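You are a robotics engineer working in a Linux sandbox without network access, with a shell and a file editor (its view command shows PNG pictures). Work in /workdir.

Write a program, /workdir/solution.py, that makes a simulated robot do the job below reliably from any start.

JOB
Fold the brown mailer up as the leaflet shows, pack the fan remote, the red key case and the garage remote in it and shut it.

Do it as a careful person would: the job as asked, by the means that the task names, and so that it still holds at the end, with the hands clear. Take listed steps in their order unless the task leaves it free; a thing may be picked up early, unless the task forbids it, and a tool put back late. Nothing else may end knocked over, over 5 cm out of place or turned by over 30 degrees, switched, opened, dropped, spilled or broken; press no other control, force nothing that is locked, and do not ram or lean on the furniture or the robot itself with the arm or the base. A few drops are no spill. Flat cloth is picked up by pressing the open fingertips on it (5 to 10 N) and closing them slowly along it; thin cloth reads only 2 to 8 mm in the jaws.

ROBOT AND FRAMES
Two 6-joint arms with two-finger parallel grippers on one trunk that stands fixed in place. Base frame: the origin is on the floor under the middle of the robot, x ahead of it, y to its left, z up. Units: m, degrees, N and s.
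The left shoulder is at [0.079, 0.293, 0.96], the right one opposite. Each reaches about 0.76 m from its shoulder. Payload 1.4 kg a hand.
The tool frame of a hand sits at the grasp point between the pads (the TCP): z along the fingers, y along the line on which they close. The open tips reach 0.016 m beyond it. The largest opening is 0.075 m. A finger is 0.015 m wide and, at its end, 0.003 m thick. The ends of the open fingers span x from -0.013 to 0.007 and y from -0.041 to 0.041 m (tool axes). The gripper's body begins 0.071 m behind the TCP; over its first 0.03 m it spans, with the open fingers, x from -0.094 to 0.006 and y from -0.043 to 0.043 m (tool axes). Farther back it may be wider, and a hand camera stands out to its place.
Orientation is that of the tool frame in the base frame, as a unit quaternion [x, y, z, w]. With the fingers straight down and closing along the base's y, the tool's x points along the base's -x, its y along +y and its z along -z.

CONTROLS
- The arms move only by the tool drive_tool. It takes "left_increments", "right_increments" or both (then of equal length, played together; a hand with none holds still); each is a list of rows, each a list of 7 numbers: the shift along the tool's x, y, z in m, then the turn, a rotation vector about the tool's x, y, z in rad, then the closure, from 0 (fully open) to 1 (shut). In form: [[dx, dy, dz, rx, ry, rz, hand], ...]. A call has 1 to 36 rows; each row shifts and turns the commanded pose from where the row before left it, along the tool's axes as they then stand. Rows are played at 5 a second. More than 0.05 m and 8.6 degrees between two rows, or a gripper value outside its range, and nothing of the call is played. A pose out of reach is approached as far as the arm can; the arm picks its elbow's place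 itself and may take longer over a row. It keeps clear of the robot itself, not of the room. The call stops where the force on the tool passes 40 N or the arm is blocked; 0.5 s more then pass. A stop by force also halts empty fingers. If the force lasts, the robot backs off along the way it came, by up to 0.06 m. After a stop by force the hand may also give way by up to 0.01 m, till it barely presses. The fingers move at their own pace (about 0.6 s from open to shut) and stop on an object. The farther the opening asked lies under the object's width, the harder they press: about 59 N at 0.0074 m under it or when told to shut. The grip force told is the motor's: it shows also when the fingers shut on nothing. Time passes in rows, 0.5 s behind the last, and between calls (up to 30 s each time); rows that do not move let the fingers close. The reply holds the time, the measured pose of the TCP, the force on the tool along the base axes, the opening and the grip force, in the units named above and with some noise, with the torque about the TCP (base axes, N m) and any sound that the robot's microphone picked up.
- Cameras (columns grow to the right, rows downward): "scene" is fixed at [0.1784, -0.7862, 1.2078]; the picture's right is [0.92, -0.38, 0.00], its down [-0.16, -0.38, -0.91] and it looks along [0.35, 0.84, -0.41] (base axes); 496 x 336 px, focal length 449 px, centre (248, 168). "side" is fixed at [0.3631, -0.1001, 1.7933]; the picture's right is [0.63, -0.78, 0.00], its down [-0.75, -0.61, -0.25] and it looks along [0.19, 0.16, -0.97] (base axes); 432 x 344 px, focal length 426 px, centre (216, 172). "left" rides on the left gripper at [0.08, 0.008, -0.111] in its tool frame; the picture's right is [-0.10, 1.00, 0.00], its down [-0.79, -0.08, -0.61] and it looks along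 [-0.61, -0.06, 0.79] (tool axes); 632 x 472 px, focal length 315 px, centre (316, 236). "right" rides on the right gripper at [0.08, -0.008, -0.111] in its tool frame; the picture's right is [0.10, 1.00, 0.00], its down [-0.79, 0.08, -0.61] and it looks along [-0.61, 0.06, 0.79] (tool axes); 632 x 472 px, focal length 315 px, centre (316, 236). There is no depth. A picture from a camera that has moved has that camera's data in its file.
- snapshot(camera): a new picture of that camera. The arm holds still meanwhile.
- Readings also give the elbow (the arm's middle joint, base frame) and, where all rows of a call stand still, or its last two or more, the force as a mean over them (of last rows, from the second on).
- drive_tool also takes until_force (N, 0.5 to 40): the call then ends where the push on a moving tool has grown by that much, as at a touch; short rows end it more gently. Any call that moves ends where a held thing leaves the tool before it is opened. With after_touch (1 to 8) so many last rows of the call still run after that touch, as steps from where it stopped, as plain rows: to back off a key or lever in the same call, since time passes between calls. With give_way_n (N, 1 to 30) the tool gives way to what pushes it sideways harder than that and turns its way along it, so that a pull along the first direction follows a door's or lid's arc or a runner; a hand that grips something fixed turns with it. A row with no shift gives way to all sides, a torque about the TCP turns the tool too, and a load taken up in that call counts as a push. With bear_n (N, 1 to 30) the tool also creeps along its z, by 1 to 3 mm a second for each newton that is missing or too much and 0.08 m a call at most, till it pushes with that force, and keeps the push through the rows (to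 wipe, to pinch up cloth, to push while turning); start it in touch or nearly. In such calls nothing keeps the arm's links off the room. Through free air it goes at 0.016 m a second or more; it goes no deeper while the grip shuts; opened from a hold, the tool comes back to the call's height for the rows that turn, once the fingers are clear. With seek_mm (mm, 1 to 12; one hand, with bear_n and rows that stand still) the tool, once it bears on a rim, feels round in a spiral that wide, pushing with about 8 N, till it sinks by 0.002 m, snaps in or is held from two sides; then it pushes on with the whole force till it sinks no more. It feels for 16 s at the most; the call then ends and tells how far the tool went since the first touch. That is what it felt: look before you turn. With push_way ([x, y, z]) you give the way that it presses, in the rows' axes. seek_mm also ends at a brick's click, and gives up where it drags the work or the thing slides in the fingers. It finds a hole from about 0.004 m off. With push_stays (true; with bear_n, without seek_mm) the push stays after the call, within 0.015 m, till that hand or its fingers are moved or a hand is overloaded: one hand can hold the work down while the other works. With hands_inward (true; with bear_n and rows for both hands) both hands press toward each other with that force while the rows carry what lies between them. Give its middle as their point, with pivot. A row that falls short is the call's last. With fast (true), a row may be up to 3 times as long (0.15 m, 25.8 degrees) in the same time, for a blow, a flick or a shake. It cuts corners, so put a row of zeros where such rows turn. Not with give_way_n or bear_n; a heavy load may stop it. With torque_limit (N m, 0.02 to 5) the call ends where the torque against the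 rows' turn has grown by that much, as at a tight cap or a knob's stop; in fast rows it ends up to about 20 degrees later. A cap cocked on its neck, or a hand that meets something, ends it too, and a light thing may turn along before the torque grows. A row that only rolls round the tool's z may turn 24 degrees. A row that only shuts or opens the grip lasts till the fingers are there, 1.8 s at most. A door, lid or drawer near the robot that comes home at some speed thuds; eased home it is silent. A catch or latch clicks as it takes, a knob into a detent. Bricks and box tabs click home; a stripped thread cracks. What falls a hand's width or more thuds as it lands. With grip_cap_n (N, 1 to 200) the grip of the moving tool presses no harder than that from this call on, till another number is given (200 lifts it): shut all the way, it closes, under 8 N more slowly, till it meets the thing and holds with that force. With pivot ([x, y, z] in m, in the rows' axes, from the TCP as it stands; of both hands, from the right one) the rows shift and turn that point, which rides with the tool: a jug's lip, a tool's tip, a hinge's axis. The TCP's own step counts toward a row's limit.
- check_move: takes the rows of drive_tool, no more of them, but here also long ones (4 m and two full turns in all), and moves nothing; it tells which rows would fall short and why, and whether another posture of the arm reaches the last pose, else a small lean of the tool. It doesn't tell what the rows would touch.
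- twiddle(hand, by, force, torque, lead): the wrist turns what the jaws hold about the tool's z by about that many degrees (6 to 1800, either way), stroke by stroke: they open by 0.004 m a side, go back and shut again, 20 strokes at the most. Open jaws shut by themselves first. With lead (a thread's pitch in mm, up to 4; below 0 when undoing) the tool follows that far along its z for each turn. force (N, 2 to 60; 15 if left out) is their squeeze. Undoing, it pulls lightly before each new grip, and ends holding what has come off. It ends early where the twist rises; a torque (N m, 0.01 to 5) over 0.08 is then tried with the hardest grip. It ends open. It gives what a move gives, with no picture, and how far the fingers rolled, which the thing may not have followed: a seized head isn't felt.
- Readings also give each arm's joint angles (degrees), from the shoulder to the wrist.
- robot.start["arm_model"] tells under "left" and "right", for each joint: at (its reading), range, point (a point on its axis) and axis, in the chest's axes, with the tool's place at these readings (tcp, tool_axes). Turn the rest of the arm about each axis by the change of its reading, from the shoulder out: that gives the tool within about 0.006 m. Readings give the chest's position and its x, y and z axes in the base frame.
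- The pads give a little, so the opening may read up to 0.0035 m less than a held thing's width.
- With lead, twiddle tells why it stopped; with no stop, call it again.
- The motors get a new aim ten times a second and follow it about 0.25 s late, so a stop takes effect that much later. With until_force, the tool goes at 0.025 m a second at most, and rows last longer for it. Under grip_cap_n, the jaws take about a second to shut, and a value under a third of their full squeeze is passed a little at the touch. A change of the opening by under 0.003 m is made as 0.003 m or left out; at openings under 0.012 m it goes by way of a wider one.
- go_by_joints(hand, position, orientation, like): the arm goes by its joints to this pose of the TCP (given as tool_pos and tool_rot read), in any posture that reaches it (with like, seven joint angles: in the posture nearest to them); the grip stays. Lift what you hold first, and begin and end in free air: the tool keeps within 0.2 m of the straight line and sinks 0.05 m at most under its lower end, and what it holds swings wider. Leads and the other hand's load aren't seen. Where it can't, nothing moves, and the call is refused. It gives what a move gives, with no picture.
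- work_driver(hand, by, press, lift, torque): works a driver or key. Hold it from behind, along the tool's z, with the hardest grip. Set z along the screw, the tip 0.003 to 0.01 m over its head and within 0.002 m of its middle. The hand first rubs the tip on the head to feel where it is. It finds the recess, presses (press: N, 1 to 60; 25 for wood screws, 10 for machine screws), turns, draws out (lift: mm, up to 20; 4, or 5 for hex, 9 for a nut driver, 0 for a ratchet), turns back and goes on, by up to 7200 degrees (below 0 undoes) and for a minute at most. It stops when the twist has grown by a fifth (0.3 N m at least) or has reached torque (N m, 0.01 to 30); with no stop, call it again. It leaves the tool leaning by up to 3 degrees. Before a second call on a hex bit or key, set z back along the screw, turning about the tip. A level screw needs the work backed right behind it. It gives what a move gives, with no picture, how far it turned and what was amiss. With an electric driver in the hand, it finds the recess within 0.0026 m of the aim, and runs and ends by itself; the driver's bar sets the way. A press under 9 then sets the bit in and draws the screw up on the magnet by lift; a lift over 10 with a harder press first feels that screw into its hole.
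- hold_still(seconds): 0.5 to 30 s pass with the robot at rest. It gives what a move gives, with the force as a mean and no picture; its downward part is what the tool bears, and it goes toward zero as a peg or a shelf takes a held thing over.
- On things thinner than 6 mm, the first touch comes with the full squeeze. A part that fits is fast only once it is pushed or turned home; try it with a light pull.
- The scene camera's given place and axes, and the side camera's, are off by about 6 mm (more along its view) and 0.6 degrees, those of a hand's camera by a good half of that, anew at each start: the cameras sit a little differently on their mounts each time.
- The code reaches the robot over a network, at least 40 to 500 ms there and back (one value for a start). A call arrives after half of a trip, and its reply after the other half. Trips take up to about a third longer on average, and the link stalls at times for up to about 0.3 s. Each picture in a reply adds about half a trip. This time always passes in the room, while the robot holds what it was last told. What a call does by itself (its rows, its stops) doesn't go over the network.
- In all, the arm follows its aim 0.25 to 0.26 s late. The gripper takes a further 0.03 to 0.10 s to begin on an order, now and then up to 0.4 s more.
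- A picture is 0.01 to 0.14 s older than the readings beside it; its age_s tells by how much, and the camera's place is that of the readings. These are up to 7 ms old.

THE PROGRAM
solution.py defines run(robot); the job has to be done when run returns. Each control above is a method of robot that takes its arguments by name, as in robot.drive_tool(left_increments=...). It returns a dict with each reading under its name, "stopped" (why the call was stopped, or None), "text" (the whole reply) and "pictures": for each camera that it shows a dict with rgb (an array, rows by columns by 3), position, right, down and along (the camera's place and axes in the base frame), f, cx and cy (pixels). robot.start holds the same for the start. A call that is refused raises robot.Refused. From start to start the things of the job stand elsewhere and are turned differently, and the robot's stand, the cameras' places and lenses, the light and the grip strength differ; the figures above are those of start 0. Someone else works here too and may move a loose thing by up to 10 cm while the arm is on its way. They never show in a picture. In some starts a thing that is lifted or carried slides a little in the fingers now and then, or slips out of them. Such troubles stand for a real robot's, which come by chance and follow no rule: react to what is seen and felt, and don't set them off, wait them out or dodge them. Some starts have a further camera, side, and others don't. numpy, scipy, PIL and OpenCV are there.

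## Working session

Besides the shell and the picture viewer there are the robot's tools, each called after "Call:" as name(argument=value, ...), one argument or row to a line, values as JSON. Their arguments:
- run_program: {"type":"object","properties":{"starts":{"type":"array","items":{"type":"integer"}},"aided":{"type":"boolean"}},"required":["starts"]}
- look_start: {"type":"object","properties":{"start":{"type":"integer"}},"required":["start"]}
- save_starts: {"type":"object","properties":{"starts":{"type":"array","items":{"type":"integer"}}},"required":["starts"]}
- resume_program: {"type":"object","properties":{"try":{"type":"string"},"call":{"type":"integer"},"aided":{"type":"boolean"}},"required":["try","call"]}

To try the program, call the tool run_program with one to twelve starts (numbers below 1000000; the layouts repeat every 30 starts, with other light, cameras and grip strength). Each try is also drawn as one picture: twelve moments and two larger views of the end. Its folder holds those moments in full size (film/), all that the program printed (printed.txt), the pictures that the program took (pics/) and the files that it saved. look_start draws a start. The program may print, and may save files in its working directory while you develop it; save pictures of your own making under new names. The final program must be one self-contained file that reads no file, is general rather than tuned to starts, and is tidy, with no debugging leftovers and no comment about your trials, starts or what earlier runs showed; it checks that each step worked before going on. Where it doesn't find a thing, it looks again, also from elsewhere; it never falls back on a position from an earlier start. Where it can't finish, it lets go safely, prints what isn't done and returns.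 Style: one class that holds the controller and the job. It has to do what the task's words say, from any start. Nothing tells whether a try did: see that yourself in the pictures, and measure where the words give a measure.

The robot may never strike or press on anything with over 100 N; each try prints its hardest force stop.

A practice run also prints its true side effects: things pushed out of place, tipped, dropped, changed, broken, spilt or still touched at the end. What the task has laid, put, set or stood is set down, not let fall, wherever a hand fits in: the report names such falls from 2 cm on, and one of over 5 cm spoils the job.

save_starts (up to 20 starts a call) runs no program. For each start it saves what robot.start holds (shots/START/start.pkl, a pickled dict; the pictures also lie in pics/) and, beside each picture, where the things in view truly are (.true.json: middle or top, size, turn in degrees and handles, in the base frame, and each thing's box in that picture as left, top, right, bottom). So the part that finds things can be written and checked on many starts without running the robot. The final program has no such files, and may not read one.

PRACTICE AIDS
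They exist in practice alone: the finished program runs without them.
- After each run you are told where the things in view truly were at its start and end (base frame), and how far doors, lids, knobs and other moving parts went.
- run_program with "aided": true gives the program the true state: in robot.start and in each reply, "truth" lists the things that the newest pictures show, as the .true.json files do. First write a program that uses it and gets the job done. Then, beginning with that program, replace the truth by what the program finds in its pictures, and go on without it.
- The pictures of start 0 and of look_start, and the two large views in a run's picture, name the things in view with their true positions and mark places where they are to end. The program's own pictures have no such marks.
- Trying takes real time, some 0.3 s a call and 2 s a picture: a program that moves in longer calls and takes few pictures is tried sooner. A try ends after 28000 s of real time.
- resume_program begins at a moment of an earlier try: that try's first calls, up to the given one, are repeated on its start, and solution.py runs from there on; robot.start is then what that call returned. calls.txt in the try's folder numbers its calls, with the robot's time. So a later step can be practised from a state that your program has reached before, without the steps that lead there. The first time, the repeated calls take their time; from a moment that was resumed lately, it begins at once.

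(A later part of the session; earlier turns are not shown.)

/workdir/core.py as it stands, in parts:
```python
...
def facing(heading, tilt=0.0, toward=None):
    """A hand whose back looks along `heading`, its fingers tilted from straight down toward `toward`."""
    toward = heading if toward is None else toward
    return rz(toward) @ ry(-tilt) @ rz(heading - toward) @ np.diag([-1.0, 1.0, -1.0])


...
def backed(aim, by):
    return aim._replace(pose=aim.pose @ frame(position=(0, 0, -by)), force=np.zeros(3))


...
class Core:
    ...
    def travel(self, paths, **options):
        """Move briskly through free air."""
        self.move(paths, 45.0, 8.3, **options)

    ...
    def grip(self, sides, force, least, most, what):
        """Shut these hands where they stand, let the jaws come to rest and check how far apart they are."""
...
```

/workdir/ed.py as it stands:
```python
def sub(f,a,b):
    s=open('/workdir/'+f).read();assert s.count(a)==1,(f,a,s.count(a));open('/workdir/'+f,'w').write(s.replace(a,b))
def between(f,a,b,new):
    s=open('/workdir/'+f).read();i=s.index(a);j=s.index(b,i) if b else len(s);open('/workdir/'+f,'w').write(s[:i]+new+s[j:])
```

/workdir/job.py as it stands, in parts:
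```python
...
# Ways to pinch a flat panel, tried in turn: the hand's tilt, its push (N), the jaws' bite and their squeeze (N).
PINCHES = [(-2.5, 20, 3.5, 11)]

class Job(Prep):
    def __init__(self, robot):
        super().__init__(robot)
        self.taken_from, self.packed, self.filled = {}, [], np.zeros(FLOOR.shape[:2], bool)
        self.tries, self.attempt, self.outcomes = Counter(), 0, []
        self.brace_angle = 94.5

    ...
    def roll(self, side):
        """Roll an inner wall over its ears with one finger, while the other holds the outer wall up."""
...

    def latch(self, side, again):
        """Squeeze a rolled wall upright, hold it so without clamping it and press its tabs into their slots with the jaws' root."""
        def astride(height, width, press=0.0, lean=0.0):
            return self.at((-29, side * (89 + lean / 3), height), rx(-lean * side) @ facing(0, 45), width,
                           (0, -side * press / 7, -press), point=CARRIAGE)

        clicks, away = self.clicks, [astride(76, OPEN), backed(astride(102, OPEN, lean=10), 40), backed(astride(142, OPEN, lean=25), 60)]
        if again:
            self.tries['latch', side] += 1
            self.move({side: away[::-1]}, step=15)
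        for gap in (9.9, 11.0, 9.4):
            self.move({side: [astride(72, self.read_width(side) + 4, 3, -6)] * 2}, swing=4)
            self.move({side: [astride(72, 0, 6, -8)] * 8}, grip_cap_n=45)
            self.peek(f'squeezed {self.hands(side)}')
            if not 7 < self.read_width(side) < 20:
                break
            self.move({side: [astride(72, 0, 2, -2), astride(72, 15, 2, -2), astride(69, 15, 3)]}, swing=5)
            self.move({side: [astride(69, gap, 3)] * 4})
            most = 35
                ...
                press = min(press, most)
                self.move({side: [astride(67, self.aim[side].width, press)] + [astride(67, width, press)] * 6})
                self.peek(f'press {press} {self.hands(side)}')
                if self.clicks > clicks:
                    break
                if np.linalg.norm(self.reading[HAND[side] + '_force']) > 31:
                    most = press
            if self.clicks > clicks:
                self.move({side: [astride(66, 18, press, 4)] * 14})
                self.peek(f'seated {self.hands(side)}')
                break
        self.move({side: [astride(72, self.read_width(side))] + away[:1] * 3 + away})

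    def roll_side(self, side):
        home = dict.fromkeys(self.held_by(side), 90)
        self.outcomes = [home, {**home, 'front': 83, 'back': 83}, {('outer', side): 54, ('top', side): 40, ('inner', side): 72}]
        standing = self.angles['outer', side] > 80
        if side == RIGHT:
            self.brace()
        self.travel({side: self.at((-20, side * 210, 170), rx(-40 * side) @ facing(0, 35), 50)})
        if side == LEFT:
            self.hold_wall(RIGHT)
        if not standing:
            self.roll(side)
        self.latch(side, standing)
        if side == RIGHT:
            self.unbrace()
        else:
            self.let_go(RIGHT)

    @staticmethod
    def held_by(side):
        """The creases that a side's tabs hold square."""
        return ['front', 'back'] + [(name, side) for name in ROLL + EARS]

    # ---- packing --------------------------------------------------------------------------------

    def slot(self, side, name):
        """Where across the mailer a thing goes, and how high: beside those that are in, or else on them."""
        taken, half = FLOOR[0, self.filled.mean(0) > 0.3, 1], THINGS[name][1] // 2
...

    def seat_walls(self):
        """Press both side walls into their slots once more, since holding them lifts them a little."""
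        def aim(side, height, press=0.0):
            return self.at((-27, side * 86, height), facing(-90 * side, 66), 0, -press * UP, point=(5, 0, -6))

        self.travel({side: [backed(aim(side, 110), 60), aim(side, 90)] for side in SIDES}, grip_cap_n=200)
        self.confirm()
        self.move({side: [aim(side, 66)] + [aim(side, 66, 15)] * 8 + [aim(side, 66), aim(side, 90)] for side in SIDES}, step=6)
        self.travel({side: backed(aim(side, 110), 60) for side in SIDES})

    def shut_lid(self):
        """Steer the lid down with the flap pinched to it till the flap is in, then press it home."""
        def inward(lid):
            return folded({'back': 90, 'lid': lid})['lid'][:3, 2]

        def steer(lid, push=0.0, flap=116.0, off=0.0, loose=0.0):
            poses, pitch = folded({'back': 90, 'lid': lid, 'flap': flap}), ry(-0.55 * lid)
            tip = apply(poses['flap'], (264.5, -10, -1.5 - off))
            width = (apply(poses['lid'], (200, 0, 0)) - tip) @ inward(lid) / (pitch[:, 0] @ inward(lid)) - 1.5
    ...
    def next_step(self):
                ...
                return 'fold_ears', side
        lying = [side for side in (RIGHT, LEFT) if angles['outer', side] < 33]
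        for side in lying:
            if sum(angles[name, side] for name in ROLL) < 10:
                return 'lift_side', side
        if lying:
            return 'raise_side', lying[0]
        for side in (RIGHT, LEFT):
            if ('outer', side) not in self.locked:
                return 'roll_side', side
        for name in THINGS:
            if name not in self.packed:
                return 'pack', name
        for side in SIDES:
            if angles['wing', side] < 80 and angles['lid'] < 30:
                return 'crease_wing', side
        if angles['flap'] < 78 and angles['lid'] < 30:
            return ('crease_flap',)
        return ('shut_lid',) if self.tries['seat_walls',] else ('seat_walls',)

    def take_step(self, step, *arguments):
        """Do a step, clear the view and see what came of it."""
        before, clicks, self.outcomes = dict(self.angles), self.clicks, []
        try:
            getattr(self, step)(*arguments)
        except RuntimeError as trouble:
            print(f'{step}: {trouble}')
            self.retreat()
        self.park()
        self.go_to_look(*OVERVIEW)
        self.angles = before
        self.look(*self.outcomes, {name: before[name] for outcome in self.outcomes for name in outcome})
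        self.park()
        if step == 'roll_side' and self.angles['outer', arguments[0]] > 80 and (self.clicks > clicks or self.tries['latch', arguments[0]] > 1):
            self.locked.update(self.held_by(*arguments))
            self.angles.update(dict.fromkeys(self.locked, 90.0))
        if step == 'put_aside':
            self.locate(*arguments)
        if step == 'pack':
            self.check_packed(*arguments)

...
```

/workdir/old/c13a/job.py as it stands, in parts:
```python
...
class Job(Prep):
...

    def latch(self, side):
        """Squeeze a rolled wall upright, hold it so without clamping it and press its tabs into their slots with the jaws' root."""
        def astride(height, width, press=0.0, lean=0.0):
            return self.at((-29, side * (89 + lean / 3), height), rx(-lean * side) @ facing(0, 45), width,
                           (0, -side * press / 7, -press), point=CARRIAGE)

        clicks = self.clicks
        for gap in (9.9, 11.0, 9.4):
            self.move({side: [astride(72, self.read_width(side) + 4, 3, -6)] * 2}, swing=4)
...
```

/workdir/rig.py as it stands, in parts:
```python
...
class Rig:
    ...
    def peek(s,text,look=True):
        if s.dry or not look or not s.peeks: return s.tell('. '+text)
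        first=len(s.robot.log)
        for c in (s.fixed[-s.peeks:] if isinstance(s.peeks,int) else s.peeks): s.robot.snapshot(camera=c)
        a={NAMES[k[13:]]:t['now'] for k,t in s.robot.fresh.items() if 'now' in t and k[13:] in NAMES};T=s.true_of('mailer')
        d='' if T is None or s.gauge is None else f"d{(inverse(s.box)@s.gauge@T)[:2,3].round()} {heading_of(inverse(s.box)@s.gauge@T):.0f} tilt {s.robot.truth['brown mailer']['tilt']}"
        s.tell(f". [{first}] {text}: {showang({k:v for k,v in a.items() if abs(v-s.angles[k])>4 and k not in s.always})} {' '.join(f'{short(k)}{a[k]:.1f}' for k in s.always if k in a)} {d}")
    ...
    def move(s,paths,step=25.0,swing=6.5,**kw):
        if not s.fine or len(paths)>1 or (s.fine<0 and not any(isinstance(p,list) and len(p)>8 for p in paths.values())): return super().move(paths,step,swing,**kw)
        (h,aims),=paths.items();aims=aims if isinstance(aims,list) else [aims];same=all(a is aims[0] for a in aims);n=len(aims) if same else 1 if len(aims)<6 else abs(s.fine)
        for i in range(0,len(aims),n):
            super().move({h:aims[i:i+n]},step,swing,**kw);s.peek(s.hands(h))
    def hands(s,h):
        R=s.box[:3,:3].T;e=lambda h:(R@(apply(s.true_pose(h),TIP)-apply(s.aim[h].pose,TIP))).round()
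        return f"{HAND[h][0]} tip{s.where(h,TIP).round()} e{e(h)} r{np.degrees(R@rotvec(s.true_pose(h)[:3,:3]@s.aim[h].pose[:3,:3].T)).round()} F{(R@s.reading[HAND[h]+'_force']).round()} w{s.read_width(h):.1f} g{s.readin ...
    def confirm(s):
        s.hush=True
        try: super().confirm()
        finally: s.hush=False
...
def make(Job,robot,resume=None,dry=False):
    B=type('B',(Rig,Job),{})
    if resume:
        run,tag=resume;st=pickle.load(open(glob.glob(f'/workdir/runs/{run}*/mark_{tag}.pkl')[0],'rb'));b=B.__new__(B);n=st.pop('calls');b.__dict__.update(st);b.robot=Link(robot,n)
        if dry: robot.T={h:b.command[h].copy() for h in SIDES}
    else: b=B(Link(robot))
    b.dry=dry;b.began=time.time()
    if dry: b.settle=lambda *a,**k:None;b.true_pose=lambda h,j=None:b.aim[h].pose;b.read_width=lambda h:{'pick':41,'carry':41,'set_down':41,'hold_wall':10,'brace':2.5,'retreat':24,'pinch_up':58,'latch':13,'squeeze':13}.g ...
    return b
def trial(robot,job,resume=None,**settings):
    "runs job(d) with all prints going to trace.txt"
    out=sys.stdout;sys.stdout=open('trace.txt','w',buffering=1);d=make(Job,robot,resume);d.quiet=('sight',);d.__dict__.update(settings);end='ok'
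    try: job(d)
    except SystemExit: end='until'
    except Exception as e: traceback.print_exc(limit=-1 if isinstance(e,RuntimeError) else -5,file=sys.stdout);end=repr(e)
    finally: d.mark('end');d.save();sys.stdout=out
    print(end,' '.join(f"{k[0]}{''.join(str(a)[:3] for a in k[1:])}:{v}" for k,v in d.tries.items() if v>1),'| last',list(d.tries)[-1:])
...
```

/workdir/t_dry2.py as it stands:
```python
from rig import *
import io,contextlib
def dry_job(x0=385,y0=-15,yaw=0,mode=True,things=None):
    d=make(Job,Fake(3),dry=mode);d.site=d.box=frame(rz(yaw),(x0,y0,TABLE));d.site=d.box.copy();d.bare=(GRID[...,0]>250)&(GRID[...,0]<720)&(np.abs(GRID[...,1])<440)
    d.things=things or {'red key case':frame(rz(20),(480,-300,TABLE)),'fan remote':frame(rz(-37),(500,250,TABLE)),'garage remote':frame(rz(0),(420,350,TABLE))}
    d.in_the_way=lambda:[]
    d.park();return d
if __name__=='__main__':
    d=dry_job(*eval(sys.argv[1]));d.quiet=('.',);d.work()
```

```bash
cd /workdir && python - <<'E'
from ed import *
sub('job.py','PINCHES = [(-2.5, 20, 3.5, 11)]','PINCHES = [(-2.5, 20, 3.5, 11), (-2.5, 24, 1, 9), (-2.5, 21, 1, 6), (-4, 20, 3.5, 11), (-1, 25, 1, 9), (-2.5, 24, 1, 7)]')
between('job.py','    def seat_walls(self):','    def shut_lid(self):','')
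sub('job.py','''    @staticmethod
    def held_by(side):''','''    def seat_wall(self, side):
        """Lay the shut fingers across a standing side wall and press its tabs fully home."""
        def aim(height, press=0.0):
            return self.at((-27, side * 86, height), facing(-90 * side, 66), 0, -press * UP, point=(5, 0, -6))

        self.outcomes = self.rolled(side)
        self.travel({side: [backed(aim(110), 60), aim(90)]}, grip_cap_n=200)
        self.confirm()
        self.move({side: [aim(66)] + [aim(66, min(30, 26 + 2 * self.attempt))] * 12}, step=6)
        self.peek(f'seated {self.hands(side)}')
        self.move({side: [aim(66), aim(90), backed(aim(110), 60)]})
        self.seated.add(side)

    def rolled(self, side):
        """How a side may be after it was rolled: home, nearly so, or sprung open."""
        home = dict.fromkeys(self.held_by(side), 90)
        return [home, {**home, 'front': 83, 'back': 83}, {('outer', side): 54, ('top', side): 40, ('inner', side): 72}]

    @staticmethod
    def held_by(side):''')
sub('job.py','''        home = dict.fromkeys(self.held_by(side), 90)
        self.outcomes = [home, {**home, 'front': 83, 'back': 83}, {('outer', side): 54, ('top', side): 40, ('inner', side): 72}]
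        standing = self.angles['outer', side] > 80
''','''        self.outcomes = self.rolled(side)
        self.seated.discard(side)
''')
sub('job.py','''        if not standing:
            self.roll(side)
        self.latch(side, standing)
''','''        self.roll(side)
        self.latch(side)
''')
sub('job.py','def latch(self, side, again):','def latch(self, side):')
sub('job.py','''        if again:
            self.tries['latch', side] += 1
            self.move({side: away[::-1]}, step=15)
''','')
sub('job.py','''                self.move({side: [astride(66, 18, press, 4)] * 14})
                self.peek(f'seated {self.hands(side)}')
''','''                self.move({side: [astride(66, 18, min(press, 28), 4)] * 8})
''')
sub('job.py','''            if ('outer', side) not in self.locked:
                return 'roll_side', side
''','''            if ('outer', side) not in self.locked or side not in self.seated:
                return 'seat_wall' if angles['outer', side] > 80 else 'roll_side', side
''')
sub('job.py',"        return ('shut_lid',) if self.tries['seat_walls',] else ('seat_walls',)","        return ('shut_lid',)")
sub('job.py','''        if step == 'roll_side' and self.angles['outer', arguments[0]] > 80 and (self.clicks > clicks or self.tries['latch', arguments[0]] > 1):
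''','''        firm = self.clicks > clicks or step == 'seat_wall' and self.attempt > 1
        if step in ('roll_side', 'seat_wall') and firm and self.angles['outer', arguments[0]] > 80:
''')
sub('job.py','self.brace_angle = 94.5','self.brace_angle, self.seated = 94.5, set()')
sub('rig.py',"d.quiet=('sight',)","d.quiet=('sight','grip')")
sub('rig.py',"if dry: b.settle=lambda *a,**k:None;","if dry: b.grip=lambda sides,*a:b.move({h:b.aim[h]._replace(width=0) for h in sides});b.settle=lambda *a,**k:None;")
E
cat > dev_whole.py <<'E'
import sys; sys.path.insert(0,'/workdir')
from rig import *
def run(robot): trial(robot,whole,peeks=1,until=lambda d,step:d.tries[step]>=(8 if step[0][:4] in('lift','drag','shif') else 6))
E
cp dev_whole.py solution.py; cat t_one.py | head -20; timeout 500 python t_one.py 2>&1 | tail -12 | cut -c1-160
```

```text
"t_one.py step 'angles' '[(x0,y0,yaw)]' [touch]"
from t_dry2 import *
for p in eval(sys.argv[3]):
    d=dry_job(*p,sys.argv[4] if len(sys.argv)>4 else True);d.quiet=('.',);d.angles.update(eval(sys.argv[2]));print(p);eval('d.'+sys.argv[1])
Traceback (most recent call last):
  File "/workdir/t_one.py", line 3, in <module>
    for p in eval(sys.argv[3]):
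                  ~~~~~~~~^^^
IndexError: list index out of range
```

```bash
cd /workdir && timeout 550 python t_dry2.py 2>&1 | grep -v "^  [0-9]* \." | tail -32 | cut -c1-130; tail -8 t_dry2.py | cut -c1-200
```

```text
Traceback (most recent call last):
  File "/workdir/t_dry2.py", line 9, in <module>
    d=dry_job(*eval(sys.argv[1]));d.quiet=('.',);d.work()
                    ~~~~~~~~^^^
IndexError: list index out of range
import io,contextlib
def dry_job(x0=385,y0=-15,yaw=0,mode=True,things=None):
    d=make(Job,Fake(3),dry=mode);d.site=d.box=frame(rz(yaw),(x0,y0,TABLE));d.site=d.box.copy();d.bare=(GRID[...,0]>250)&(GRID[...,0]<720)&(np.abs(GRID[...,1])<440)
    d.things=things or {'red key case':frame(rz(20),(480,-300,TABLE)),'fan remote':frame(rz(-37),(500,250,TABLE)),'garage remote':frame(rz(0),(420,350,TABLE))}
    d.in_the_way=lambda:[]
    d.park();return d
if __name__=='__main__':
    d=dry_job(*eval(sys.argv[1]));d.quiet=('.',);d.work()
```

```bash
cd /workdir && timeout 550 python t_dry2.py "(405,-15,0)" 2>&1 | tail -22 | cut -c1-110
```

```text
== 03 lift_front call 28 t 0.0 real 1
== 04 raise_front call 42 t 0.0 real 1
== 05 fold_ears 1 call 55 t 0.0 real 1
== 06 fold_ears -1 call 71 t 0.0 real 2
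== 07 lift_side -1 call 87 t 0.0 real 2
== 08 lift_side 1 call 101 t 0.0 real 2
== 09 raise_side -1 call 115 t 0.0 real 3
== 10 raise_side 1 call 127 t 0.0 real 3
== 11 roll_side -1 call 139 t 0.0 real 3
== 12 seat_wall -1 call 192 t 0.0 real 5
== 13 roll_side 1 call 198 t 0.0 real 5
== 14 seat_wall 1 call 248 t 0.0 real 6
== 15 pack red key case call 254 t 0.0 real 6
  255 hover red key case 99 0.0 0.0
== 16 pack fan remote call 269 t 0.0 real 7
  270 hover fan remote 99 0.0 0.0
== 17 pack garage remote call 284 t 0.0 real 7
  285 hover garage remote 99 0.0 0.0
== 18 crease_wing 1 call 299 t 0.0 real 7
== 19 crease_wing -1 call 318 t 0.0 real 8
== 20 crease_flap call 337 t 0.0 real 8
== 21 shut_lid call 359 t 0.0 real 9
```

Call:
run_program(
  starts=[4,6,7,8,10,11,14,17,18,20],
  aided=true,
)

```text
start 4: the program ran to its end; ended at 1410 s after 846 calls; force stops 0; side effects: none; picture: runs/100_start4/film.png
truly, at the start (base frame, m): brown mailer middle [0.433, 0.038, 0.741], turned -64.0 degrees; fan remote middle [0.602, 0.289, 0.748], turned 44.0 degrees; brown mailer inside top [0.437, 0.04, 0.743], turned -64.0 degrees; red key case middle [0.399, -0.391, 0.748], turned 100.0 degrees; garage remote middle [0.377, 0.347, 0.748], turned -155.0 degrees; brown mailer front wall middle [0.352, -0.001, 0.741], turned to 0.0 degrees (shut 90.0, open 0.0); brown mailer right front ear middle [0.405, -0.105, 0.741], turned to -0.0 degrees (shut 90.0, open 0.0); brown mailer left front ear middle [0.302, 0.103, 0.741], turned to -0.0 degrees (shut 90.0, open 0.0); brown mailer right outer wall middle [0.489, -0.074, 0.741], turned to -0.0 degrees (shut 90.0, open 0.0); brown mailer right wall top middle [0.504, -0.105, 0.741], turned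 to 0.0 degrees (shut 90.0, open 0.0); brown mailer left outer wall middle [0.378, 0.151, 0.741], turned to -0.0 degrees (shut 90.0, open 0.0); brown mailer right inner wall middle [0.519, -0.136, 0.741], turned to 0.0 degrees (shut 90.0, open 0.0); brown mailer left wall top middle [0.363, 0.182, 0.741], turned to 0.0 degrees (shut 90.0, open 0.0); brown mailer left inner wall middle [0.348, 0.213, 0.741], turned to 0.0 degrees (shut 90.0, open 0.0); brown mailer back wall middle [0.515, 0.078, 0.741], turned to -0.0 degrees (shut 90.0, open 0.0); brown mailer right back ear middle [0.565, -0.027, 0.741], turned to 0.0 degrees (shut 90.0, open 0.0)
truly, at the end (base frame, m): brown mailer middle [0.547, 0.045, 0.741], turned -60.0 degrees; fan remote middle [0.512, 0.099, 0.751], turned 120.0 degrees; red key case middle [0.575, 0.0, 0.751], turned 119.0 degrees; garage remote middle [0.545, 0.057, 0.751], turned -60.0 degrees; brown mailer left lid wing middle [0.505, 0.116, 0.825], turned to 90.4 degrees (shut 90.0, open 0.0); brown mailer left wall top middle [0.501, 0.123, 0.804], turned to 91.0 degrees (shut 90.0, open 0.0); brown mailer left outer wall middle [0.5, 0.126, 0.773], turned to 89.6 degrees (shut 90.0, open 0.0); brown mailer left inner wall middle [0.503, 0.12, 0.773], turned to 88.4 degrees (shut 90.0, open 0.0); brown mailer tuck flap middle [0.506, 0.021, 0.859], turned to 87.2 degrees (shut 90.0, open 0.0); brown mailer lid middle [0.56, 0.053, 0.842], turned to 49.3 degrees (shut 90.0, open 0.0); brown mailer front wall middle [0.496, 0.016, 0.773], turned to 90.7 degrees (shut 90.0, open 0.0); pod dome middle [0.51, -0.48, 0.756], turned -90.0 degrees; brown mailer right lid wing middle [0.588, -0.026, 0.825], turned to 88.6 degrees (shut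 90.0, open 0.0); brown mailer back wall middle [0.598, 0.075, 0.773], turned to 90.0 degrees (shut 90.0, open 0.0); brown mailer right wall top middle [0.592, -0.033, 0.805], turned to 90.2 degrees (shut 90.0, open 0.0); brown mailer right outer wall middle [0.594, -0.036, 0.773], turned to 89.6 degrees (shut 90.0, open 0.0)
truly, parts that move: brown mailer front wall turns from 90 (shut) to 0 (open) degrees: 0 at the start, 0 to 104.7 on the way, 90.7 at the end; brown mailer right front ear turns from 90 (shut) to 0 (open) degrees: -0 at the start, -0 to 155.9 on the way, 89.5 at the end; brown mailer left front ear turns from 90 (shut) to 0 (open) degrees: -0 at the start, -0 to 166.5 on the way, 89.6 at the end; brown mailer right outer wall turns from 90 (shut) to 0 (open) degrees: -0 at the start, -0.2 to 95.4 on the way, 89.6 at the end; brown mailer right wall top turns from 90 (shut) to 0 (open) degrees: 0 at the start, -1.7 to 94.4 on the way, 90.2 at the end; brown mailer left outer wall turns from 90 (shut) to 0 (open) degrees: -0 at the start, -0.1 to 93.8 on the way, 89.6 at the end; brown mailer right inner wall turns from 90 (shut) to 0 (open) degrees: 0 at the start, 0 to 135.3 on the way, 89.2 at the end; brown mailer left wall top turns from 90 (shut) to 0 (open) degrees: 0 at the start, -2.1 to 95 on the way, 91 at the end
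until drag:2 lift_back:2 lift_front:2 shut_lid:2 shift:8 | last [('shift',)]

start 6: the program ran to its end; ended at 1284 s after 746 calls; force stops 0; side effects: none; picture: runs/100_start6/film.png
truly, at the start (base frame, m): brown mailer middle [0.417, -0.066, 0.741], turned -68.0 degrees; fan remote middle [0.436, 0.257, 0.748], turned -15.0 degrees; brown mailer inside top [0.421, -0.065, 0.743], turned -68.0 degrees; red key case middle [0.585, -0.41, 0.748], turned 128.0 degrees; garage remote middle [0.472, 0.157, 0.748], turned 114.0 degrees; brown mailer right front ear middle [0.378, -0.207, 0.741], turned to -0.0 degrees (shut 90.0, open 0.0); brown mailer front wall middle [0.334, -0.1, 0.741], turned to 0.0 degrees (shut 90.0, open 0.0); brown mailer right outer wall middle [0.464, -0.182, 0.741], turned to -0.0 degrees (shut 90.0, open 0.0); brown mailer right wall top middle [0.477, -0.214, 0.741], turned to 0.0 degrees (shut 90.0, open 0.0); brown mailer right inner wall middle [0.49, -0.246, 0.741], turned to 0.0 degrees (shut 90.0, open 0.0); brown mailer right back ear middle [0.544, -0.14, 0.741], turned to 0.0 degrees (shut 90.0, open 0.0); brown mailer left front ear middle [0.291, 0.008, 0.741], turned to -0.0 degrees (shut 90.0, open 0.0); brown mailer back wall middle [0.501, -0.032, 0.741], turned to -0.0 degrees (shut 90.0, open 0.0); brown mailer left outer wall middle [0.37, 0.05, 0.741], turned to -0.0 degrees (shut 90.0, open 0.0); brown mailer left wall top middle [0.357, 0.082, 0.741], turned to 0.0 degrees (shut 90.0, open 0.0); brown mailer left back ear middle [0.456, 0.075, 0.741], turned to 0.0 degrees (shut 90.0, open 0.0)
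truly, at the end (base frame, m): brown mailer middle [0.409, -0.008, 0.741], turned -87.0 degrees; brown mailer right wall top middle [0.413, -0.098, 0.805], turned to 90.4 degrees (shut 90.0, open 0.0); brown mailer left wall top middle [0.404, 0.082, 0.805], turned to 89.3 degrees (shut 90.0, open 0.0); brown mailer right outer wall middle [0.413, -0.102, 0.773], turned to 89.6 degrees (shut 90.0, open 0.0); brown mailer right lid wing middle [0.413, -0.091, 0.779], turned to 89.1 degrees (shut 90.0, open 0.0); brown mailer right inner wall middle [0.413, -0.095, 0.773], turned to 89.0 degrees (shut 90.0, open 0.0); brown mailer left front ear middle [0.371, 0.08, 0.772], turned to 89.6 degrees (shut 90.0, open 0.0); brown mailer left outer wall middle [0.404, 0.085, 0.773], turned to 89.6 degrees (shut 90.0, open 0.0); brown mailer left lid wing middle [0.405, 0.074, 0.779], turned to 89.5 degrees (shut 90.0, open 0.0); brown mailer left inner wall middle [0.404, 0.078, 0.774], turned to 90.0 degrees (shut 90.0, open 0.0); brown mailer lid middle [0.409, -0.008, 0.802], turned to 91.1 degrees (shut 90.0, open 0.0); brown mailer front wall middle [0.349, -0.011, 0.773], turned to 89.2 degrees (shut 90.0, open 0.0); brown mailer tuck flap middle [0.352, -0.011, 0.772], turned to 88.5 degrees (shut 90.0, open 0.0); brown mailer back wall middle [0.467, -0.005, 0.773], turned to 91.2 degrees (shut 90.0, open 0.0); pod dome middle [0.51, -0.58, 0.756], turned -90.0 degrees
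truly, parts that move: brown mailer right front ear turns from 90 (shut) to 0 (open) degrees: -0 at the start, -0 to 159.7 on the way, 89.5 at the end; brown mailer front wall turns from 90 (shut) to 0 (open) degrees: 0 at the start, 0 to 104.1 on the way, 89.2 at the end; brown mailer right outer wall turns from 90 (shut) to 0 (open) degrees: -0 at the start, -0.1 to 95.2 on the way, 89.6 at the end; brown mailer right wall top turns from 90 (shut) to 0 (open) degrees: 0 at the start, -1.4 to 94.1 on the way, 90.4 at the end; brown mailer right inner wall turns from 90 (shut) to 0 (open) degrees: 0 at the start, 0 to 135.9 on the way, 89 at the end; brown mailer right back ear turns from 90 (shut) to 0 (open) degrees: 0 at the start, 0 to 153.6 on the way, 89.5 at the end; brown mailer left front ear turns from 90 (shut) to 0 (open) degrees: -0 at the start, -0 to 171.9 on the way, 89.6 at the end; brown mailer back wall turns from 90 (shut) to 0 (open) degrees: -0 at the start, -0 to 113.4 on the way, 91.2 at the end
ok drag:2 lift_back:2 | last [('shut_lid',)]

start 7: the program ran to its end; ended at 1557 s after 769 calls; force stops 0; side effects: none; picture: runs/100_start7/film.png
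truly, at the start (base frame, m): brown mailer middle [0.413, -0.053, 0.741], turned -113.0 degrees; fan remote middle [0.343, 0.319, 0.748], turned -64.0 degrees; brown mailer inside top [0.417, -0.055, 0.743], turned -113.0 degrees; red key case middle [0.393, -0.352, 0.748], turned -20.0 degrees; garage remote middle [0.304, 0.2, 0.748], turned -180.0 degrees; brown mailer right wall top middle [0.351, -0.2, 0.741], turned to 0.0 degrees (shut 90.0, open 0.0); brown mailer right outer wall middle [0.365, -0.168, 0.741], turned to -0.0 degrees (shut 90.0, open 0.0); brown mailer right inner wall middle [0.338, -0.232, 0.741], turned to 0.0 degrees (shut 90.0, open 0.0); brown mailer left front ear middle [0.376, 0.089, 0.741], turned to -0.0 degrees (shut 90.0, open 0.0); brown mailer right front ear middle [0.286, -0.125, 0.741], turned to -0.0 degrees (shut 90.0, open 0.0); brown mailer right back ear middle [0.45, -0.195, 0.741], turned to 0.0 degrees (shut 90.0, open 0.0); brown mailer front wall middle [0.33, -0.018, 0.741], turned to 0.0 degrees (shut 90.0, open 0.0); brown mailer left outer wall middle [0.462, 0.062, 0.741], turned to -0.0 degrees (shut 90.0, open 0.0); brown mailer left wall top middle [0.476, 0.094, 0.741], turned to 0.0 degrees (shut 90.0, open 0.0); brown mailer left inner wall middle [0.489, 0.126, 0.741], turned to 0.0 degrees (shut 90.0, open 0.0); brown mailer back wall middle [0.497, -0.088, 0.741], turned to -0.0 degrees (shut 90.0, open 0.0)
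truly, at the end (base frame, m): brown mailer middle [0.406, -0.02, 0.741], turned -90.0 degrees; brown mailer right wall top middle [0.406, -0.11, 0.804], turned to 91.0 degrees (shut 90.0, open 0.0); brown mailer right outer wall middle [0.406, -0.114, 0.773], turned to 89.6 degrees (shut 90.0, open 0.0); brown mailer right lid wing middle [0.406, -0.102, 0.779], turned to 89.4 degrees (shut 90.0, open 0.0); brown mailer right inner wall middle [0.406, -0.106, 0.773], turned to 88.3 degrees (shut 90.0, open 0.0); brown mailer left wall top middle [0.406, 0.07, 0.805], turned to 90.0 degrees (shut 90.0, open 0.0); brown mailer left front ear middle [0.373, 0.07, 0.772], turned to 89.5 degrees (shut 90.0, open 0.0); brown mailer left outer wall middle [0.406, 0.073, 0.773], turned to 89.6 degrees (shut 90.0, open 0.0); brown mailer left lid wing middle [0.407, 0.062, 0.779], turned to 90.4 degrees (shut 90.0, open 0.0); brown mailer left inner wall middle [0.406, 0.066, 0.774], turned to 89.4 degrees (shut 90.0, open 0.0); brown mailer lid middle [0.406, -0.02, 0.802], turned to 91.1 degrees (shut 90.0, open 0.0); brown mailer front wall middle [0.347, -0.02, 0.773], turned to 89.2 degrees (shut 90.0, open 0.0); brown mailer tuck flap middle [0.35, -0.02, 0.772], turned to 88.5 degrees (shut 90.0, open 0.0); brown mailer back wall middle [0.464, -0.02, 0.773], turned to 91.2 degrees (shut 90.0, open 0.0); pod dome middle [0.46, -0.53, 0.756], turned -90.0 degrees; pod dome middle [0.532, -0.53, 0.756], turned -90.0 degrees
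truly, parts that move: brown mailer right wall top turns from 90 (shut) to 0 (open) degrees: 0 at the start, -5.6 to 98.6 on the way, 91 at the end; brown mailer right outer wall turns from 90 (shut) to 0 (open) degrees: -0 at the start, -0.2 to 97.2 on the way, 89.6 at the end; brown mailer right inner wall turns from 90 (shut) to 0 (open) degrees: 0 at the start, -11.5 to 110 on the way, 88.3 at the end; brown mailer left front ear turns from 90 (shut) to 0 (open) degrees: -0 at the start, -0 to 172 on the way, 89.5 at the end; brown mailer right front ear turns from 90 (shut) to 0 (open) degrees: -0 at the start, -0 to 158.9 on the way, 89.5 at the end; brown mailer right back ear turns from 90 (shut) to 0 (open) degrees: 0 at the start, 0 to 158.7 on the way, 89.5 at the end; brown mailer front wall turns from 90 (shut) to 0 (open) degrees: 0 at the start, 0 to 104.5 on the way, 89.2 at the end; brown mailer left outer wall turns from 90 (shut) to 0 (open) degrees: -0 at the start, -0.1 to 99.7 on the way, 89.6 at the end
ok lift_back:2 lift_front:2 roll_side-1:2 | last [('shut_lid',)]

start 8: the program ran to its end; ended at 225 s after 175 calls; force stops 0; side effects: parcel right inner is still touched; picture: runs/100_start8/film.png
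truly, at the start (base frame, m): brown mailer middle [0.424, -0.051, 0.741], turned -84.0 degrees; fan remote middle [0.539, 0.213, 0.748], turned 71.0 degrees; brown mailer inside top [0.428, -0.05, 0.743], turned -84.0 degrees; red key case middle [0.473, -0.345, 0.748], turned -57.0 degrees; garage remote middle [0.429, 0.298, 0.748], turned -168.0 degrees; brown mailer right front ear middle [0.347, -0.176, 0.741], turned to -0.0 degrees (shut 90.0, open 0.0); brown mailer front wall middle [0.335, -0.06, 0.741], turned to 0.0 degrees (shut 90.0, open 0.0); brown mailer right outer wall middle [0.437, -0.175, 0.741], turned to -0.0 degrees (shut 90.0, open 0.0); brown mailer right wall top middle [0.441, -0.21, 0.741], turned to 0.0 degrees (shut 90.0, open 0.0); brown mailer right inner wall middle [0.444, -0.244, 0.741], turned to 0.0 degrees (shut 90.0, open 0.0); brown mailer left front ear middle [0.324, 0.056, 0.741], turned to -0.0 degrees (shut 90.0, open 0.0); brown mailer right back ear middle [0.525, -0.157, 0.741], turned to 0.0 degrees (shut 90.0, open 0.0); brown mailer back wall middle [0.514, -0.041, 0.741], turned to -0.0 degrees (shut 90.0, open 0.0); brown mailer left outer wall middle [0.411, 0.074, 0.741], turned to -0.0 degrees (shut 90.0, open 0.0); brown mailer left wall top middle [0.408, 0.108, 0.741], turned to 0.0 degrees (shut 90.0, open 0.0); brown mailer left back ear middle [0.501, 0.074, 0.741], turned to 0.0 degrees (shut 90.0, open 0.0)
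truly, at the end (base frame, m): brown mailer middle [0.318, -0.017, 0.799], turned -146.0 degrees; fan remote middle [0.539, 0.213, 0.748], turned 71.0 degrees; brown mailer inside top [0.321, -0.02, 0.799], turned -146.0 degrees; red key case middle [0.473, -0.345, 0.748], turned -57.0 degrees; garage remote middle [0.485, 0.305, 0.748], turned -89.0 degrees; brown mailer right lid wing middle [0.326, -0.224, 0.799], turned to 0.0 degrees (shut 90.0, open 0.0); brown mailer right back ear middle [0.269, -0.154, 0.809], turned to 4.5 degrees (shut 90.0, open 0.0); brown mailer left front ear middle [0.37, 0.12, 0.796], turned to 0.0 degrees (shut 90.0, open 0.0); brown mailer lid middle [0.411, -0.167, 0.774], turned to 0.6 degrees (shut 90.0, open 0.0); brown mailer tuck flap middle [0.457, -0.239, 0.769], turned to -0.0 degrees (shut 90.0, open 0.0); brown mailer front wall middle [0.276, 0.059, 0.824], turned to 0.0 degrees (shut 90.0, open 0.0); brown mailer back wall middle [0.363, -0.093, 0.78], turned to 12.5 degrees (shut 90.0, open 0.0); brown mailer right wall top middle [0.191, -0.103, 0.841], turned to 3.5 degrees (shut 90.0, open 0.0); brown mailer right outer wall middle [0.218, -0.084, 0.83], turned to 4.5 degrees (shut 90.0, open 0.0); brown mailer right inner wall middle [0.166, -0.122, 0.855], turned to 3.3 degrees (shut 90.0, open 0.0); brown mailer left outer wall middle [0.42, 0.05, 0.771], turned to 3.1 degrees (shut 90.0, open 0.0)
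truly, parts that move: brown mailer right front ear turns from 90 (shut) to 0 (open) degrees: -0 at the start, -0 to 2.8 on the way, 1.4 at the end; brown mailer front wall turns from 90 (shut) to 0 (open) degrees: 0 at the start, 0 to 0 on the way, 0 at the end; brown mailer right outer wall turns from 90 (shut) to 0 (open) degrees: -0 at the start, -3.7 to 6 on the way, 4.5 at the end; brown mailer right wall top turns from 90 (shut) to 0 (open) degrees: 0 at the start, 0 to 6.8 on the way, 3.5 at the end; brown mailer right inner wall turns from 90 (shut) to 0 (open) degrees: 0 at the start, 0 to 3.8 on the way, 3.3 at the end; brown mailer left front ear turns from 90 (shut) to 0 (open) degrees: -0 at the start, -0 to -0 on the way, 0 at the end; brown mailer right back ear turns from 90 (shut) to 0 (open) degrees: 0 at the start, 0 to 16.3 on the way, 4.5 at the end; brown mailer back wall turns from 90 (shut) to 0 (open) degrees: -0 at the start, -0 to 30.6 on the way, 12.5 at the end
until drag:8 | last [('lift_back',)]

start 10: the program ran to its end; ended at 1316 s after 839 calls; force stops 0; side effects: none; picture: runs/100_start10/film.png
truly, at the start (base frame, m): brown mailer middle [0.394, 0.033, 0.741], turned -110.0 degrees; fan remote middle [0.52, 0.314, 0.748], turned 85.0 degrees; brown mailer inside top [0.398, 0.032, 0.743], turned -110.0 degrees; red key case middle [0.392, -0.235, 0.748], turned 127.0 degrees; garage remote middle [0.389, 0.36, 0.748], turned 25.0 degrees; brown mailer right outer wall middle [0.351, -0.084, 0.741], turned to -0.0 degrees (shut 90.0, open 0.0); brown mailer right wall top middle [0.339, -0.117, 0.741], turned to 0.0 degrees (shut 90.0, open 0.0); brown mailer right front ear middle [0.27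, -0.045, 0.741], turned to -0.0 degrees (shut 90.0, open 0.0); brown mailer right inner wall middle [0.327, -0.149, 0.741], turned to 0.0 degrees (shut 90.0, open 0.0); brown mailer right back ear middle [0.438, -0.107, 0.741], turned to 0.0 degrees (shut 90.0, open 0.0); brown mailer front wall middle [0.309, 0.064, 0.741], turned to 0.0 degrees (shut 90.0, open 0.0); brown mailer back wall middle [0.479, 0.002, 0.741], turned to -0.0 degrees (shut 90.0, open 0.0); brown mailer left front ear middle [0.35, 0.173, 0.741], turned to -0.0 degrees (shut 90.0, open 0.0); brown mailer right lid wing middle [0.527, -0.128, 0.741], turned to 0.0 degrees (shut 90.0, open 0.0); brown mailer left wall top middle [0.449, 0.183, 0.741], turned to 0.0 degrees (shut 90.0, open 0.0); brown mailer left outer wall middle [0.437, 0.15, 0.741], turned to -0.0 degrees (shut 90.0, open 0.0)
truly, at the end (base frame, m): brown mailer middle [0.414, -0.02, 0.741], turned -93.0 degrees; brown mailer right wall top middle [0.41, -0.11, 0.805], turned to 90.2 degrees (shut 90.0, open 0.0); brown mailer right outer wall middle [0.41, -0.113, 0.773], turned to 89.6 degrees (shut 90.0, open 0.0); brown mailer right lid wing middle [0.411, -0.102, 0.779], turned to 89.1 degrees (shut 90.0, open 0.0); brown mailer right inner wall middle [0.41, -0.106, 0.773], turned to 89.2 degrees (shut 90.0, open 0.0); brown mailer left wall top middle [0.419, 0.07, 0.805], turned to 87.9 degrees (shut 90.0, open 0.0); brown mailer left front ear middle [0.386, 0.072, 0.772], turned to 89.5 degrees (shut 90.0, open 0.0); brown mailer left outer wall middle [0.419, 0.073, 0.773], turned to 89.6 degrees (shut 90.0, open 0.0); brown mailer left lid wing middle [0.419, 0.062, 0.779], turned to 89.1 degrees (shut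 90.0, open 0.0); brown mailer left inner wall middle [0.419, 0.066, 0.774], turned to 91.4 degrees (shut 90.0, open 0.0); brown mailer lid middle [0.415, -0.02, 0.802], turned to 91.1 degrees (shut 90.0, open 0.0); brown mailer front wall middle [0.355, -0.017, 0.773], turned to 89.2 degrees (shut 90.0, open 0.0); brown mailer tuck flap middle [0.358, -0.017, 0.772], turned to 88.5 degrees (shut 90.0, open 0.0); pod dome middle [0.41, -0.43, 0.756], turned -90.0 degrees; brown mailer back wall middle [0.473, -0.023, 0.773], turned to 91.2 degrees (shut 90.0, open 0.0); pod dome middle [0.482, -0.43, 0.756], turned -90.0 degrees
truly, parts that move: brown mailer right outer wall turns from 90 (shut) to 0 (open) degrees: -0 at the start, -1.7 to 96.4 on the way, 89.6 at the end; brown mailer right wall top turns from 90 (shut) to 0 (open) degrees: 0 at the start, -1.5 to 94.5 on the way, 90.2 at the end; brown mailer right front ear turns from 90 (shut) to 0 (open) degrees: -0 at the start, -0 to 164 on the way, 89.5 at the end; brown mailer right inner wall turns from 90 (shut) to 0 (open) degrees: 0 at the start, -0.6 to 136.1 on the way, 89.2 at the end; brown mailer right back ear turns from 90 (shut) to 0 (open) degrees: 0 at the start, 0 to 150.4 on the way, 89.5 at the end; brown mailer front wall turns from 90 (shut) to 0 (open) degrees: 0 at the start, 0 to 102 on the way, 89.2 at the end; brown mailer back wall turns from 90 (shut) to 0 (open) degrees: -0 at the start, -0 to 110.7 on the way, 91.2 at the end; brown mailer left front ear turns from 90 (shut) to 0 (open) degrees: -0 at the start, -0 to 171.4 on the way, 89.5 at the end
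ok drag:2 lift_back:3 lift_front:2 roll_side-1:2 crease_wing-1:2 | last [('shut_lid',)]

start 11: the program ran to its end; ended at 1546 s after 841 calls; force stops 2, the hardest at 40 N; side effects: none; picture: runs/100_start11/film.png
truly, at the start (base frame, m): brown mailer middle [0.425, 0.019, 0.741], turned -101.0 degrees; fan remote middle [0.589, 0.26, 0.748], turned 102.0 degrees; brown mailer inside top [0.429, 0.019, 0.743], turned -101.0 degrees; red key case middle [0.462, -0.346, 0.748], turned -118.0 degrees; garage remote middle [0.43, 0.344, 0.748], turned -129.0 degrees; brown mailer right front ear middle [0.315, -0.077, 0.741], turned to -0.0 degrees (shut 90.0, open 0.0); brown mailer right wall top middle [0.394, -0.137, 0.741], turned to 0.0 degrees (shut 90.0, open 0.0); brown mailer right outer wall middle [0.401, -0.103, 0.741], turned to -0.0 degrees (shut 90.0, open 0.0); brown mailer right inner wall middle [0.387, -0.171, 0.741], turned to 0.0 degrees (shut 90.0, open 0.0); brown mailer left inner wall middle [0.463, 0.21, 0.741], turned to 0.0 degrees (shut 90.0, open 0.0); brown mailer left front ear middle [0.361, 0.151, 0.741], turned to -0.0 degrees (shut 90.0, open 0.0); brown mailer left wall top middle [0.456, 0.176, 0.741], turned to 0.0 degrees (shut 90.0, open 0.0); brown mailer left outer wall middle [0.45, 0.142, 0.741], turned to -0.0 degrees (shut 90.0, open 0.0); brown mailer front wall middle [0.337, 0.037, 0.741], turned to 0.0 degrees (shut 90.0, open 0.0); brown mailer right back ear middle [0.49, -0.112, 0.741], turned to 0.0 degrees (shut 90.0, open 0.0); brown mailer left back ear middle [0.535, 0.116, 0.741], turned to 0.0 degrees (shut 90.0, open 0.0)
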